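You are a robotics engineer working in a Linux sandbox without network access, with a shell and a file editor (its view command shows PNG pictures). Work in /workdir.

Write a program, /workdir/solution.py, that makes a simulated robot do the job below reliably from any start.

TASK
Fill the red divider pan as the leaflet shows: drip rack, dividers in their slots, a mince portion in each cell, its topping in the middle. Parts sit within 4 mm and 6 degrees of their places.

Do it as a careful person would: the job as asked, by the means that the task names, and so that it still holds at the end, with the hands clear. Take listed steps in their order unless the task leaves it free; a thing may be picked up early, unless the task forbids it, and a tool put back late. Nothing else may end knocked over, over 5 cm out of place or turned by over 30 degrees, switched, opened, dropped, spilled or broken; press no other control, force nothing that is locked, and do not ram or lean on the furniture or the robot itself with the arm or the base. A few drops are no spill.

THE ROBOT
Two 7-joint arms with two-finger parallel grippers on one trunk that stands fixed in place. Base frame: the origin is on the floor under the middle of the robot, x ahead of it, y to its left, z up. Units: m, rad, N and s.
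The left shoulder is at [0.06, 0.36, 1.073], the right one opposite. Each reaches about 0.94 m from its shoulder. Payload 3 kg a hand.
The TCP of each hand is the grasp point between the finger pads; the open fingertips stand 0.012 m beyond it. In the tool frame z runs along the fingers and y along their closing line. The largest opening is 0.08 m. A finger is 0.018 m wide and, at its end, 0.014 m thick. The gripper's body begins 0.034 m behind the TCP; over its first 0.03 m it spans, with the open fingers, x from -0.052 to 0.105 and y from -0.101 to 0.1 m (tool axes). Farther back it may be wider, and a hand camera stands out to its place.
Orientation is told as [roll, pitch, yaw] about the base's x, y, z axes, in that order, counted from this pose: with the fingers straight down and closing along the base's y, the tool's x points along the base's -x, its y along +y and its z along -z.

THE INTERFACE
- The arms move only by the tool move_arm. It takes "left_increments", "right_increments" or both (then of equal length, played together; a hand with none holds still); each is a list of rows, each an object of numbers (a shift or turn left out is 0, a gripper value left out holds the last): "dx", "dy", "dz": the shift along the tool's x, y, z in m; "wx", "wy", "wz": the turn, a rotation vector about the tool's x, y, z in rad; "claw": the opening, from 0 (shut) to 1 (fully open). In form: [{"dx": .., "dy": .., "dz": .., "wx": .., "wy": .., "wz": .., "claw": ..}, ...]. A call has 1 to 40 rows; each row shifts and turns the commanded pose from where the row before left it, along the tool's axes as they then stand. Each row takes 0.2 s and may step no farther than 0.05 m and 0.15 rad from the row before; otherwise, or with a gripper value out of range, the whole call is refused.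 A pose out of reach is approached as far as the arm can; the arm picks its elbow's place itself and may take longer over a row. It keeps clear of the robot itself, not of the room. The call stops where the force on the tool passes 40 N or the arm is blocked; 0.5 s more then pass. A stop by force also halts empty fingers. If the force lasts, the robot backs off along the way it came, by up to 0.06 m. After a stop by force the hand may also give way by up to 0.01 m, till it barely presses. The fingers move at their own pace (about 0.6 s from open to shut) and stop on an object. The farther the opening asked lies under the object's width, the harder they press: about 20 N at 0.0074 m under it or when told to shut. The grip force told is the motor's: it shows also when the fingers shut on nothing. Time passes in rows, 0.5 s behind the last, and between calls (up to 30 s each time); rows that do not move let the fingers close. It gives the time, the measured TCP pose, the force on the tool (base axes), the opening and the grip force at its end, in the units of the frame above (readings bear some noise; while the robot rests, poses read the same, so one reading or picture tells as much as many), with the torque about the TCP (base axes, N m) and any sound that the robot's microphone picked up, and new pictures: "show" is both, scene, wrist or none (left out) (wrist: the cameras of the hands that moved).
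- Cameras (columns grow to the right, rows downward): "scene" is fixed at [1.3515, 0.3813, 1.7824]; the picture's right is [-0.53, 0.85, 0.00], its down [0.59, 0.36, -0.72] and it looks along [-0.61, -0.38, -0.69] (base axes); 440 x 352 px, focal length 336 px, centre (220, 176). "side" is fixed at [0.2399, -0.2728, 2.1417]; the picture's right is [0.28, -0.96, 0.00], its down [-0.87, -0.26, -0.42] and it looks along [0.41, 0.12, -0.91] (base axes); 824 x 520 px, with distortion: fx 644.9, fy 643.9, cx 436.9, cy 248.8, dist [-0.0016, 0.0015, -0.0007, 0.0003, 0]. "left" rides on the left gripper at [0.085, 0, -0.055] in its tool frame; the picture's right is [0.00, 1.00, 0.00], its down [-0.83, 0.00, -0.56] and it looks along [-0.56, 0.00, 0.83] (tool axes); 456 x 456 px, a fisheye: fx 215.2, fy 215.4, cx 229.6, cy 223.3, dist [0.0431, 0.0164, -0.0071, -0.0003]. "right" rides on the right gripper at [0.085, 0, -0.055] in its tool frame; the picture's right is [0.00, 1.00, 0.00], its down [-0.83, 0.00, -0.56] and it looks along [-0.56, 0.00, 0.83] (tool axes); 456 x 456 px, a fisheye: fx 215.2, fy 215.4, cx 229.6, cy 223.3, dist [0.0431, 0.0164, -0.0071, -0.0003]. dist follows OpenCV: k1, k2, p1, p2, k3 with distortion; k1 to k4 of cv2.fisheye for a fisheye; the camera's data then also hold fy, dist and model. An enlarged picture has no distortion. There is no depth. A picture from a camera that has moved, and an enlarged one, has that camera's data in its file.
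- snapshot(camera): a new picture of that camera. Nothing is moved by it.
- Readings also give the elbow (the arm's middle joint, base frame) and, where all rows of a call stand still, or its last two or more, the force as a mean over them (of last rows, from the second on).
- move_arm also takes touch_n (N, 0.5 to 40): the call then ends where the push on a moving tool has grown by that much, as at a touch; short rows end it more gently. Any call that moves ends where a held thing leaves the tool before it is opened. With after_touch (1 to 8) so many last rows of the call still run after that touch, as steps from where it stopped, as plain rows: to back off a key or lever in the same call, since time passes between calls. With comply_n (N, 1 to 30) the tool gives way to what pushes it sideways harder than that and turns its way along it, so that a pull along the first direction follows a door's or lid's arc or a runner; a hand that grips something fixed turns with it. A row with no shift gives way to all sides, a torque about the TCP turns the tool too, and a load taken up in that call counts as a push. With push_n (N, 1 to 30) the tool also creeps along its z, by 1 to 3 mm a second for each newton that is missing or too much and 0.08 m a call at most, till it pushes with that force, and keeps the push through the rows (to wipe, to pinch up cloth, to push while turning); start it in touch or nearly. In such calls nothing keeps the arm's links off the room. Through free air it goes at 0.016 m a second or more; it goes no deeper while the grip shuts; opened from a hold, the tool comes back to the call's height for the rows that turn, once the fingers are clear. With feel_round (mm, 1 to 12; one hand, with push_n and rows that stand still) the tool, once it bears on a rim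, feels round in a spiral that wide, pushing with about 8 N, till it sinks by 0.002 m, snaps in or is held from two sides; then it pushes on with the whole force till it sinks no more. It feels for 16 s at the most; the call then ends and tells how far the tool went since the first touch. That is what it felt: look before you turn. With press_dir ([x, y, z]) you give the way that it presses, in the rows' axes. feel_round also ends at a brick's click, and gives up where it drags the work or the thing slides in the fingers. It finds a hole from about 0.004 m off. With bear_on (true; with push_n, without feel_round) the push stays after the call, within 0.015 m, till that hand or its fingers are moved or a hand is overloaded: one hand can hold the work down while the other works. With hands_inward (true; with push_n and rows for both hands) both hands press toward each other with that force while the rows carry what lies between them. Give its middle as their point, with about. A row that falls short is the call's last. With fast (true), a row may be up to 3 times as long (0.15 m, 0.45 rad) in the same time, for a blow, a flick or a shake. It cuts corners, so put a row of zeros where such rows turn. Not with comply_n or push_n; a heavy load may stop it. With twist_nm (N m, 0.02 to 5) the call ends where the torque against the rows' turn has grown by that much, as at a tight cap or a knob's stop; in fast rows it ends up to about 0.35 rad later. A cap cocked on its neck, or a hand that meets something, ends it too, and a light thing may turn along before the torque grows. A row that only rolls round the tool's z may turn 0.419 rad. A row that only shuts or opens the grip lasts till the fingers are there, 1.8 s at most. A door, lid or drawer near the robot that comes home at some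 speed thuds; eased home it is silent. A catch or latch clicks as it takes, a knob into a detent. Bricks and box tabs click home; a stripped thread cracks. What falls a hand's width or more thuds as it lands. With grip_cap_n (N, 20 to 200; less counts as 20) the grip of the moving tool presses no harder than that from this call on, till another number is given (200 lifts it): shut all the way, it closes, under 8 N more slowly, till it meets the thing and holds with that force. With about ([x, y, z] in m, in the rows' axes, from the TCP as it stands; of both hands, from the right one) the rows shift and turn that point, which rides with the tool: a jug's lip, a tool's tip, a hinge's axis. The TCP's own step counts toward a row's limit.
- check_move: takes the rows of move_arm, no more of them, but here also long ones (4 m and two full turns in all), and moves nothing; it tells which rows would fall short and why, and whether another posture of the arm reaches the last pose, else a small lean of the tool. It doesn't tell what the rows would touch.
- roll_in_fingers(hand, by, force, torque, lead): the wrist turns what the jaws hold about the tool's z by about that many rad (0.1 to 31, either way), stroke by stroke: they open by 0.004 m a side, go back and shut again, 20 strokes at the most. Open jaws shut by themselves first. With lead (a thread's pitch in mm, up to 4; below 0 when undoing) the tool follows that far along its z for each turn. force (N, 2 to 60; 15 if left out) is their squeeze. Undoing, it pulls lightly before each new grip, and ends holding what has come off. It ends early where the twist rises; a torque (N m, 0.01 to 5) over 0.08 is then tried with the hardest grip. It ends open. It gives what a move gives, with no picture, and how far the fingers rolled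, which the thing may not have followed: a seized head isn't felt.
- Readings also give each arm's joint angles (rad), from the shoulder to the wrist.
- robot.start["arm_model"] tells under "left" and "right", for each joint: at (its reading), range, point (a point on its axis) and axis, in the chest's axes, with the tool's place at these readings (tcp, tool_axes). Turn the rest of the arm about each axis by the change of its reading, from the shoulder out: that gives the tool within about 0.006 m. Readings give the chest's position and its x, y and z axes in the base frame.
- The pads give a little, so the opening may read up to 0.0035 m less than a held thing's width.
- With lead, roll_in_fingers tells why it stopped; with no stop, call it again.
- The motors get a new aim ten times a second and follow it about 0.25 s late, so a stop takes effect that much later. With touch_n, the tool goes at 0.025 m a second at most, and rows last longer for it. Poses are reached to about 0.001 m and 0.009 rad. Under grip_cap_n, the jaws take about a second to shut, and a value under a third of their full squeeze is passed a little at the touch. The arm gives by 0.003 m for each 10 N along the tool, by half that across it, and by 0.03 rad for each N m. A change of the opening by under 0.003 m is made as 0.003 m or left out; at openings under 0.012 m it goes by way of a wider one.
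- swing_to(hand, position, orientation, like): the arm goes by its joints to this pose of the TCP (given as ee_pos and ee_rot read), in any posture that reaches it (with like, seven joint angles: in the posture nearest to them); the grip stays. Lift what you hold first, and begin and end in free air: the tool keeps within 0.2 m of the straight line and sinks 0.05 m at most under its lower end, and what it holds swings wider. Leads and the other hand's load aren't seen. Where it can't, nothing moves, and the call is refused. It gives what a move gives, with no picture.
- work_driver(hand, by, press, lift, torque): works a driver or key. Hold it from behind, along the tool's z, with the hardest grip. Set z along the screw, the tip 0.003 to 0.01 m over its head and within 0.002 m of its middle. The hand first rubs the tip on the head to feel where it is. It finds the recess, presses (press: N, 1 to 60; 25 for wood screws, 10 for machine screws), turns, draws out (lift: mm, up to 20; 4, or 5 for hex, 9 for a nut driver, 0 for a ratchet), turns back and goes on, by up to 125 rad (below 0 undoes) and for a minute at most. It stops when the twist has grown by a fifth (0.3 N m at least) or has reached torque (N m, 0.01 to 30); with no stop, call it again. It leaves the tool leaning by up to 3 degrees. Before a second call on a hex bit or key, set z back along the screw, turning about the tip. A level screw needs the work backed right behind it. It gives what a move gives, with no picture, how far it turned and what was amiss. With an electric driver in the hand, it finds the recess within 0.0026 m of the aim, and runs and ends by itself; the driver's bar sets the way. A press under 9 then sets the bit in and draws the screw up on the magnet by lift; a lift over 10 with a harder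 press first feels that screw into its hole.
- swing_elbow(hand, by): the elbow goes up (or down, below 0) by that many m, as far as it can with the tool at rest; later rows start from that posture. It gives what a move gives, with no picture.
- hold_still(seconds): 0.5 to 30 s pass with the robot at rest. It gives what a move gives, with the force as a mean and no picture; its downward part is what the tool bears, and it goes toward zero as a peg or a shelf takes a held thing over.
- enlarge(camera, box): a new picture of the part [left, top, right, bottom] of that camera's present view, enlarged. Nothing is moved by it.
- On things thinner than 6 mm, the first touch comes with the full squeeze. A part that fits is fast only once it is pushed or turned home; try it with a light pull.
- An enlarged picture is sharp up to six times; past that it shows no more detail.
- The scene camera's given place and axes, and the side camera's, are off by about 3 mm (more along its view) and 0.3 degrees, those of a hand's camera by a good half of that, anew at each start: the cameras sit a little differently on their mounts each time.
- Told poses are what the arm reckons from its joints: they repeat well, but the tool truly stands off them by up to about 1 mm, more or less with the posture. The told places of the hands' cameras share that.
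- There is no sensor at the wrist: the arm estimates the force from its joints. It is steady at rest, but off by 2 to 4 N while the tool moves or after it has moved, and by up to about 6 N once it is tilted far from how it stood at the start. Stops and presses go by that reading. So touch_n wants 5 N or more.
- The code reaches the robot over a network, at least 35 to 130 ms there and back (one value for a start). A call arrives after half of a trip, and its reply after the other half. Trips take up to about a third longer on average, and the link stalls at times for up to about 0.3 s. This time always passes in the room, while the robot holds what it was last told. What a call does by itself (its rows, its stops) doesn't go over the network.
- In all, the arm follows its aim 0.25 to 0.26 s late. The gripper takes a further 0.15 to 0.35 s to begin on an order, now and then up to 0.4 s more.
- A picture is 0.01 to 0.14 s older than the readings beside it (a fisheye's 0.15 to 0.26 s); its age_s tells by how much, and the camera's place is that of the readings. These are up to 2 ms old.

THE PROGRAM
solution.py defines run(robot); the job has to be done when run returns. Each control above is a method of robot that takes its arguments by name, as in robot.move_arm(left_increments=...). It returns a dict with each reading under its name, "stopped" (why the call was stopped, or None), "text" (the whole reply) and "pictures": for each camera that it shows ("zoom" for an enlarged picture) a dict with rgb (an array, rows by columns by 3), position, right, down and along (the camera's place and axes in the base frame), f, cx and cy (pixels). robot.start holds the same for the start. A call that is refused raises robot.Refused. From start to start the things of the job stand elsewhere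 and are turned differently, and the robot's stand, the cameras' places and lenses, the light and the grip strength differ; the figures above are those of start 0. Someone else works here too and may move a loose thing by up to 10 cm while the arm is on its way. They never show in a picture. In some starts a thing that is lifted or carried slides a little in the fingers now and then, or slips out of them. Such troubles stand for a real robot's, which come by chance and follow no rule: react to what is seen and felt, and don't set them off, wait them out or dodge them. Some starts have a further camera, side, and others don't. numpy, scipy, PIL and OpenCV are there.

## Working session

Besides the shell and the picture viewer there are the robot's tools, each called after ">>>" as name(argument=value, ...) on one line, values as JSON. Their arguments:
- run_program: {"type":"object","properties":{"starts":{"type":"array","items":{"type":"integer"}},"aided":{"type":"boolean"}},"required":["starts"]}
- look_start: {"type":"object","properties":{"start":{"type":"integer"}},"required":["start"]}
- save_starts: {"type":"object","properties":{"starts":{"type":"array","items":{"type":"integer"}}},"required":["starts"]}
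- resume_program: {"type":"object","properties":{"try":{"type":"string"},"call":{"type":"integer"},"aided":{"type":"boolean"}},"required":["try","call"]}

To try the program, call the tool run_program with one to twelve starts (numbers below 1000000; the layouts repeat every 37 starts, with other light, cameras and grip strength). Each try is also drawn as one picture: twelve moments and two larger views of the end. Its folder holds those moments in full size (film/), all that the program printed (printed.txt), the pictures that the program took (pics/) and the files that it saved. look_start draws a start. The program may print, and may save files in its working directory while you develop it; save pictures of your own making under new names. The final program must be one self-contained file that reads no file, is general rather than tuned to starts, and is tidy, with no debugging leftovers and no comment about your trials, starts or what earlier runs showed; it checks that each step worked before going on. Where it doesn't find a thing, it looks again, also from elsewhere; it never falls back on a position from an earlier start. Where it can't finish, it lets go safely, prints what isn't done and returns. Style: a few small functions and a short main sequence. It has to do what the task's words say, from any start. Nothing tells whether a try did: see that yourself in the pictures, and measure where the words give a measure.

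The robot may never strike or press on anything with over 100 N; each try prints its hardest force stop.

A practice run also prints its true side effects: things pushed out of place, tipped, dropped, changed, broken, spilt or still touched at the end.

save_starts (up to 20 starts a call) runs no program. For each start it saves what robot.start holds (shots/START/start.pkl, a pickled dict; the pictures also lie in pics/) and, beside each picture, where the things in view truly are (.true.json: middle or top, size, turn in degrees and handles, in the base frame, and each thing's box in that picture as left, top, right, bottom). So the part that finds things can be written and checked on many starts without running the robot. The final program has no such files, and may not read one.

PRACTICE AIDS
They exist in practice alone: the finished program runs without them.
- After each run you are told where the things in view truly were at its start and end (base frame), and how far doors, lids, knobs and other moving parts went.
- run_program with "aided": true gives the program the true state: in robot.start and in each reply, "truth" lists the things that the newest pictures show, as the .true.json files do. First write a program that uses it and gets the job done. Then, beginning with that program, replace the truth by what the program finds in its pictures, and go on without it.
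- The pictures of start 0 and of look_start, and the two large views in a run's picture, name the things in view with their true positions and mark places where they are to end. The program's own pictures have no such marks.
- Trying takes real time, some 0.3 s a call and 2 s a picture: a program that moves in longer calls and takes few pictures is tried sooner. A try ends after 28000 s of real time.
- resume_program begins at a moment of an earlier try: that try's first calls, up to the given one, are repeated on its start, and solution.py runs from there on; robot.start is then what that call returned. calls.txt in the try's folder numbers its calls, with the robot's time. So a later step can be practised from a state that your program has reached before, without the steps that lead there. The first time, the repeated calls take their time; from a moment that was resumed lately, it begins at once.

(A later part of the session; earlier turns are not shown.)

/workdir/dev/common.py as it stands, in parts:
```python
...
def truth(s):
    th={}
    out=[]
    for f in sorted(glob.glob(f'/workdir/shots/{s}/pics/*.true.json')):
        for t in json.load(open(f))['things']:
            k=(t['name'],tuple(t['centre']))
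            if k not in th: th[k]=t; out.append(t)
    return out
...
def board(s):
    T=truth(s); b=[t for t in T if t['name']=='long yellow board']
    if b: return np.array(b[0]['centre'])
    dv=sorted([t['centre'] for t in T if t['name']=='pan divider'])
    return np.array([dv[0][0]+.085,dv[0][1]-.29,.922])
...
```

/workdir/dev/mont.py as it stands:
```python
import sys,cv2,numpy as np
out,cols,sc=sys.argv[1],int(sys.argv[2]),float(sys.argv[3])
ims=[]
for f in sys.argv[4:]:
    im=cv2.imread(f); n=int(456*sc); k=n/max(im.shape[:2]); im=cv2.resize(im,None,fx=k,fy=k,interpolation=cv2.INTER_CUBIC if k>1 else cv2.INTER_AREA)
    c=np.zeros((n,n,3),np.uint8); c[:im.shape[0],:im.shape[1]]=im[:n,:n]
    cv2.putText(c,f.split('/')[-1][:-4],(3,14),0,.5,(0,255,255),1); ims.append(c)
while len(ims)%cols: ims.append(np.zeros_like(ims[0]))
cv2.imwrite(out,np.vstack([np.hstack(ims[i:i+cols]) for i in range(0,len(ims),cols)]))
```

View /workdir/out/lay.png

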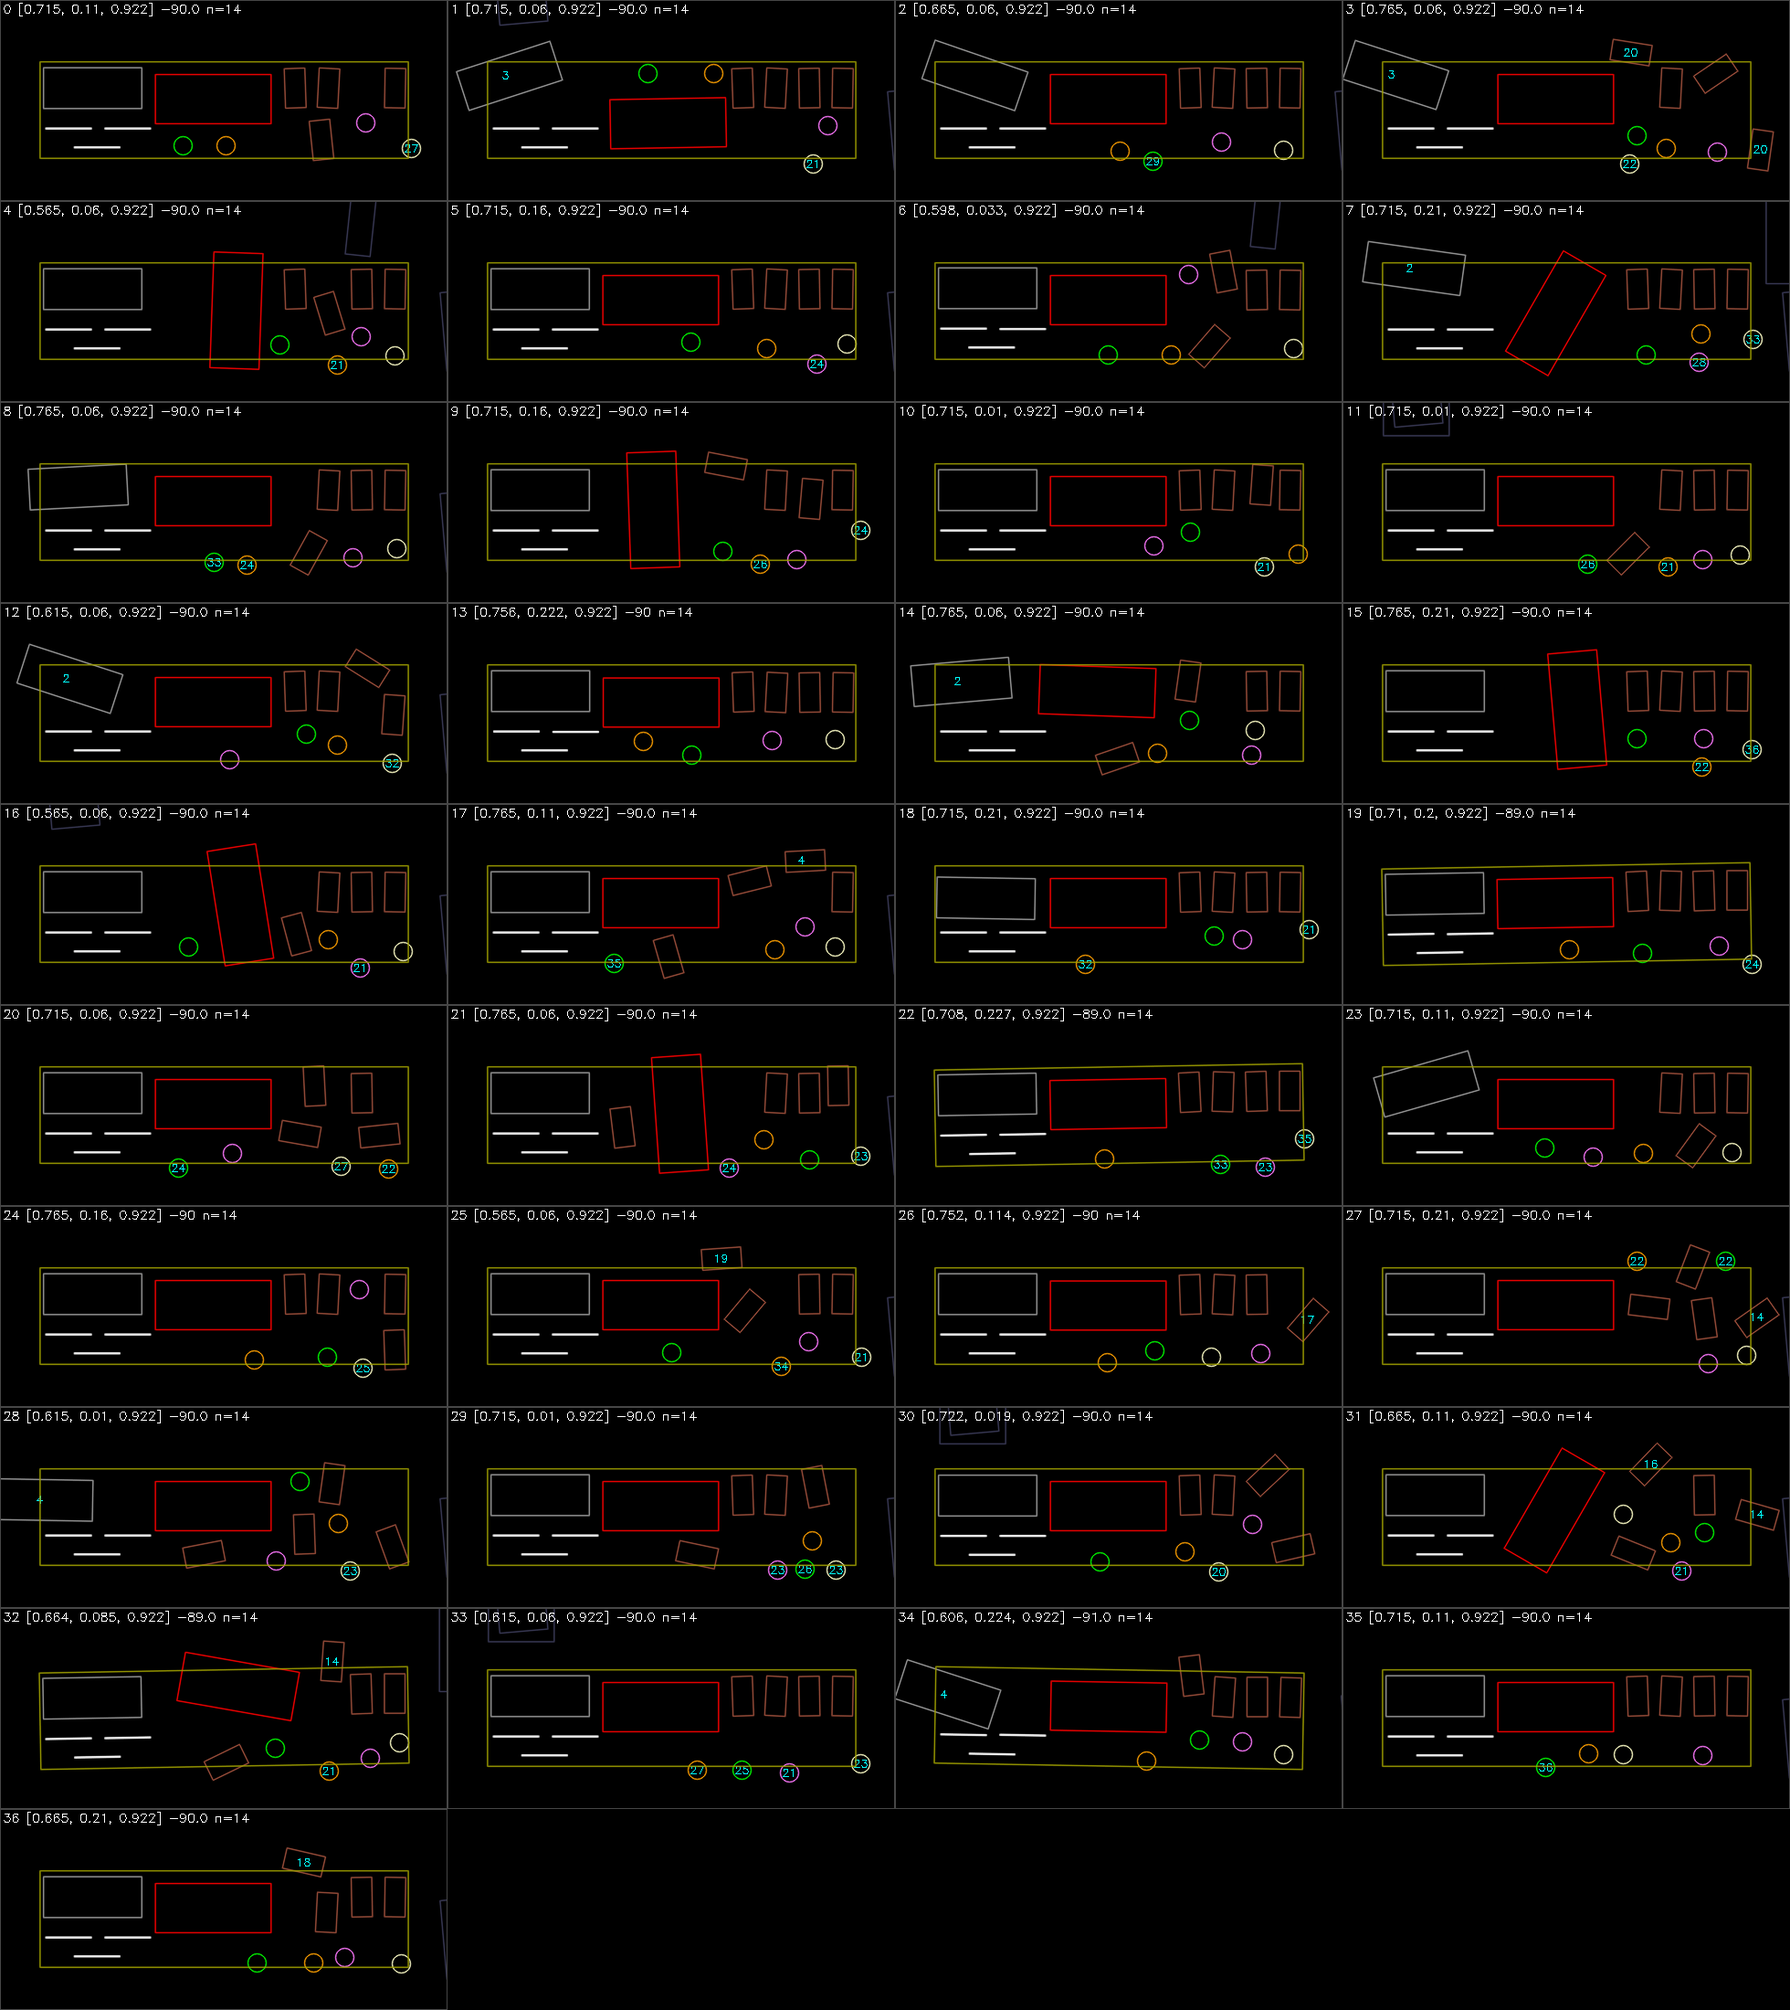

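```bash
cd /workdir; ls runs/00*/pics | head -150 | tr '\n' ' '; python dev/mont.py out/a.png 3 1.2 shots/0/pics/000_left.png shots/0/pics/000_right.png shots/3/pics/000_left.png shots/3/pics/000_right.png shots/15/pics/000_left.png shots/15/pics/000_right.png
```

```text
runs/002_start1/pics: 000_left.json 000_left.png 000_right.json 000_right.png 000_scene.json 000_scene.png 000_side.json 000_side.png  runs/004_start0/pics: 000_left.json 000_left.png 000_right.json 000_right.png 000_scene.json 000_scene.png 000_side.json 000_side.png 002_left.json 002_left.png 003_zoom.json 003_zoom.png 004_zoom.json 004_zoom.png 005_zoom.json 005_zoom.png 007_left.json 007_left.png 009_zoom.json 009_zoom.png 010_zoom.json 010_zoom.png 013_left.json 013_left.png 014_zoom.json 014_zoom.png 015_zoom.json 015_zoom.png 018_left.json 018_left.png 019_zoom.json 019_zoom.png 023_left.json 023_left.png 024_zoom.json 024_zoom.png 026_right.json 026_right.png 027_zoom.json 027_zoom.png 029_right.json 029_right.png 030_zoom.json 030_zoom.png 036_right.json 036_right.png 037_zoom.json 037_zoom.png 039_right.json 039_right.png 040_zoom.json 040_zoom.png  runs/005_start0/pics: 000_left.json 000_left.png 000_right.json 000_right.png 000_scene.json 000_scene.png 000_side.json 000_side.png 002_zoom.json 002_zoom.png 005_zoom.json 005_zoom.png 006_zoom.json 006_zoom.png 008_zoom.json 008_zoom.png 014_zoom.json 014_zoom.png 018_zoom.json 018_zoom.png 022_zoom.json 022_zoom.png 023_zoom.json 023_zoom.png 028_zoom.json 028_zoom.png 029_zoom.json 029_zoom.png 033_zoom.json 033_zoom.png 035_zoom.json 035_zoom.png 036_zoom.json 036_zoom.png 037_zoom.json 037_zoom.png 040_zoom.json 040_zoom.png 041_zoom.json 041_zoom.png 042_zoom.json 042_zoom.png 044_zoom.json 044_zoom.png 045_zoom.json 045_zoom.png 050_zoom.json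 050_zoom.png 052_zoom.json 052_zoom.png 053_zoom.json 053_zoom.png 055_zoom.json 055_zoom.png 056_zoom.json 056_zoom.png 060_zoom.json 060_zoom.png 061_zoom.json 061_zoom.png 062_zoom.json 062_zoom.png 065_zoom.json 065_zoom.png 066_zoom.json 066_zoom.png 067_zoom.json 067_zoom.png 073_zoom.json 073_zoom.png 075_zoom.json 075_zoom.png 076_zoom.json 076_zoom.png  runs/006_start0/pics: 000_left.json 000_left.png 000_right.json 000_right.png 000_scene.json 000_scene.png 000_side.json 000_side.png 003_zoom.json 
```

View /workdir/out/a.png

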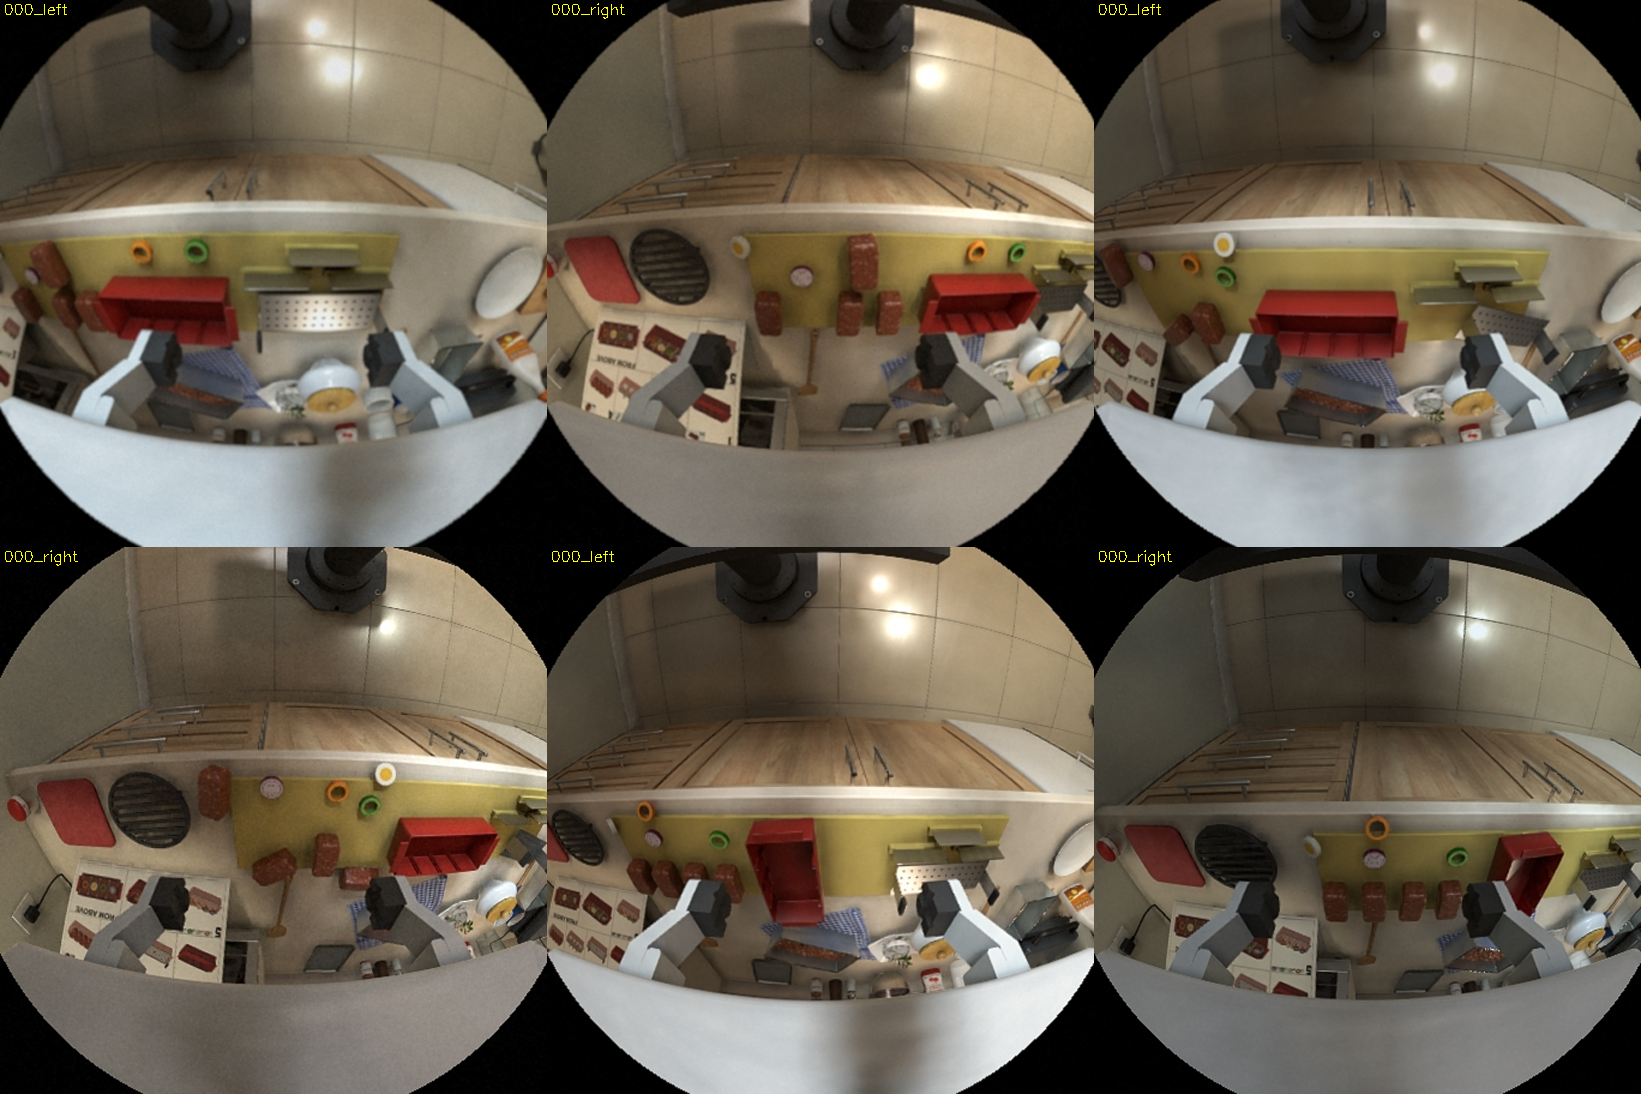

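```bash
cd /workdir; cat > /tmp/q.py <<'E'
import sys; sys.path.insert(0,'dev')
from common import *
print([ (s,[t['yaw'] for t in truth(s) if 'red div' in t['name']][0]) for s in range(37)])
for s in (15,21,9,4,7): print(s,[t['centre'] for t in truth(s) if 'red div' in t['name']])
job=('red divider pan','drip rack','pan divider','mince portion','onion slice','green pepper ring','boiled egg slice','orange pepper ring','long yellow board')
for s in range(0,37):
    b=board(s); o=[]
    for t in truth(s):
        if t['name'] not in job:
            c=np.array(t['centre'])-b
            o.append(f"{t['name'][:10]}{(c[:2]*1000).round().astype(int).tolist()}{t['yaw']:.0f}"+(str(t['size'])+str(t['foot_top_z']) if s<2 else ''))
    print(s,' '.join(o))
E
python /tmp/q.py; grep -h "mince\|weight" runs/00[567]*/printed.txt | head -20; tail -30 runs/007*/printed.txt | cut -c1-220
```

```text
[(0, -90.0), (1, 91.0), (2, -90.0), (3, -90.0), (4, 178.0), (5, -90.0), (6, -90.0), (7, 150.0), (8, -90.0), (9, 2.0), (10, -90.0), (11, -90.0), (12, -90.0), (13, -90.0), (14, -92.0), (15, 5.0), (16, 9.0), (17, -90.0), (18, -90.0), (19, -89.0), (20, -90.0), (21, 4.0), (22, -89.0), (23, -90.0), (24, -90.0), (25, -90.0), (26, -90.0), (27, -90.0), (28, -90.0), (29, -90.0), (30, -90.0), (31, -30.0), (32, -100.0), (33, -90.0), (34, -91.0), (35, -90.0), (36, -90.0)]
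15 [[0.773, 0.186, 0.953]]
21 [[0.768, 0.041, 0.953]]
9 [[0.72, 0.202, 0.953]]
4 [[0.566, 0.032, 0.953]]
7 [[0.71, 0.235, 0.953]]
0 
1 bamboo lid[253, 342]-85[0.11, 0.11, 0.044][0.992, 1.036] trivet[-40, -590]-85[0.18, 0.18, 0.018][0.91, 0.928]
2 trivet[-40, -590]-85
3 
4 trivet[-40, -590]-85 wooden spa[275, -320]-6
5 trivet[-40, -590]-85
6 wooden spa[292, -343]-6 trivet[-23, -613]-85
7 trivet[-40, -590]-85 meatloaf l[159, -665]-90
8 trivet[-40, -590]-85
9 
10 
11 bamboo lid[253, 342]-85 white pot[249, 343]-90
12 trivet[-40, -590]-85
13 
14 
15 
16 trivet[-40, -590]-85 bamboo lid[253, 343]-85
17 trivet[-40, -590]-85
18 
19 
20 
21 trivet[-40, -590]-85
22 trivet[-33, -607]-85
23 
24 
25 trivet[-40, -590]-85
26 
27 trivet[-40, -590]-85
28 trivet[-40, -590]-85
29 trivet[-40, -590]-85
30 bamboo lid[246, 334]-85 white pot[242, 334]-90
31 trivet[-40, -590]-85
32 trivet[-39, -615]-85 meatloaf l[157, -701]-90
33 bamboo lid[253, 342]-85 white pot[249, 343]-90
34 trivet[-31, -604]-85
35 trivet[-40, -590]-85
36 trivet[-40, -590]-85
   T mince portion [0.768, -0.078, 0.943] -92.0 0 [0.922, 0.964]
   T mince portion [0.765, -0.128, 0.943] -93.0 0 [0.922, 0.964]
   T mince portion [0.647, -0.112, 0.943] 96.0 0 [0.922, 0.964]
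   T mince portion [0.765, -0.28, 0.943] -91.0 0 [0.922, 0.964]
   T mince portion [0.768, -0.078, 0.943] -92.0 0 [0.922, 0.964]
   T mince portion [0.765, -0.128, 0.943] -93.0 0 [0.922, 0.964]
   T mince portion [0.647, -0.112, 0.943] 96.0 0 [0.922, 0.964]
   T mince portion [0.765, -0.28, 0.943] -91.0 0 [0.922, 0.964]
   T mince portion [0.768, -0.078, 0.943] -92.0 0 [0.922, 0.964]
   T mince portion [0.765, -0.128, 0.943] -93.0 0 [0.922, 0.964]
   T mince portion [0.647, -0.112, 0.943] 96.0 0 [0.922, 0.964]
   T mince portion [0.765, -0.28, 0.943] -91.0 0 [0.922, 0.964]
   T mince portion [0.768, -0.078, 0.943] -92.0 0 [0.922, 0.964]
   T mince portion [0.765, -0.128, 0.943] -93.0 0 [0.922, 0.964]
   T mince portion [0.648, -0.11, 1.05] 96.0 0 [1.029, 1.072]
   T mince portion [0.765, -0.28, 0.943] -91.0 0 [0.922, 0.964]
   T mince portion [0.768, -0.078, 0.943] -92.0 0 [0.922, 0.964]
   T mince portion [0.765, -0.128, 0.943] -93.0 0 [0.922, 0.964]
   T mince portion [0.742, 0.217, 1.038] 90.0 0 [1.017, 1.06]
   T mince portion [0.765, -0.28, 0.943] -91.0 0 [0.922, 0.964]
claw right 0.048 gap 0.0479 0.1 None 229.5
claw right 0.032 gap 0.0374 11.8 None 231.3
   8 0.0374 12.0
claw right 0.06 gap 0.0602 0.1 None 233.6
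go right [ 0.685 -0.214  1.1  ] err [ 0.4 -0.9  0.3] [ 4. -2. -2.] None t 235.3 F [-0.1, 1.3, 0.5] gap 0.0602 0.0
go left [0.632 0.104 1.05 ] err [-0.1 -0.7  0.4] [ 2. -5. -0.] None t 238.2 F [0.3, 0.9, 0.8] gap 0.0598 0.0
go left [0.632 0.104 0.936] err [1.2 0.  1.8] [ -1. -10.   5.] None t 239.4 F [0.0, 0.2, 8.2] gap 0.0598 0.1
claw left 0.048 gap 0.0479 0.1 None 240.7
claw left 0.039 gap 0.0395 1.7 None 241.7
   1 0.0395 1.4
claw left 0.048 gap 0.0476 0.1 None 244.5
claw left 0.038 gap 0.0392 2.7 None 245.7
   2 0.0392 3.1
claw left 0.048 gap 0.0483 0.0 None 247.9
claw left 0.0375 gap 0.0388 3.8 None 249.1
   2.5 0.0388 3.8
claw left 0.048 gap 0.0479 0.0 None 251.5
claw left 0.037 gap 0.0388 3.9 None 252.7
   3 0.0388 3.6
claw left 0.048 gap 0.0479 0.0 None 254.9
claw left 0.036000000000000004 gap 0.0385 7.1 None 255.9
   4 0.0385 7.0
claw left 0.048 gap 0.0483 0.2 None 258.3
claw left 0.035 gap 0.0381 8.8 None 259.9
   5 0.0381 8.8
claw left 0.048 gap 0.0479 0.1 None 262.3
claw left 0.032 gap 0.0378 12.6 None 264.4
   8 0.0378 12.8
claw left 0.06 gap 0.0598 0.0 None 266.8
go left [0.632 0.104 1.1  ] err [ 0.9  0.7 -2.9] [-0. 10. -0.] None t 268.4 F [-0.7, 0.7, -0.6] gap 0.0598 0.1
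```

>>> look_start(start=15)

```text
time_s: 0.0
left_ee_pos: [0.4837, 0.2453, 1.234]
left_ee_rot: [0.0, 0.0, 0.0]
left_wrist_force: [0.0, 0.0, 0.0]
left_torque: [0.0, 0.0, 0.0]
left_finger_gap: 0.08
left_grasp_force: 0.1
left_joint angles: [0.115, -0.38, 0.122, 2.047, 0.045, 1.471, 0.223]
left_elbow: [0.018, 0.355, 1.3969]
right_ee_pos: [0.472, -0.1123, 1.2037]
right_ee_rot: [0.0, 0.002, 0.0]
right_wrist_force: [0.0, 0.0, 0.0]
right_torque: [0.0, 0.0, 0.0]
right_finger_gap: 0.08
right_grasp_force: 0.1
right_joint angles: [0.374, -0.258, 0.147, 2.009, 0.038, 1.389, 0.51]
right_elbow: [0.0541, -0.349, 1.3991]
chest position: [0.0001, -0.0001, 1.0729]
chest axes: [[1.0, -0.0002, 0.0], [0.0002, 1.0, 0.0], [0.0, 0.0, 1.0]]
pictures: runs/008_start15/pics/000_scene.png, runs/008_start15/pics/000_right.png, runs/008_start15/pics/000_left.png, runs/008_start15/pics/000_side.png
```

```bash
cd /workdir; python dev/mont.py out/a.png 2 1.9 runs/008_start15/pics/000_scene.png runs/008_start15/pics/000_side.png; cat runs/008_start15/pics/000_scene.json | head -c 600
```

```text
{"position": [1.2167, 0.6505, 1.8541], "right": [-0.7518, 0.6594, 0.0], "down": [0.5102, 0.5817, -0.6334], "along": [-0.4177, -0.4762, -0.7738], "f": 384.6, "cx": 220.0, "cy": 176.0, "age_s": 0.094}
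```

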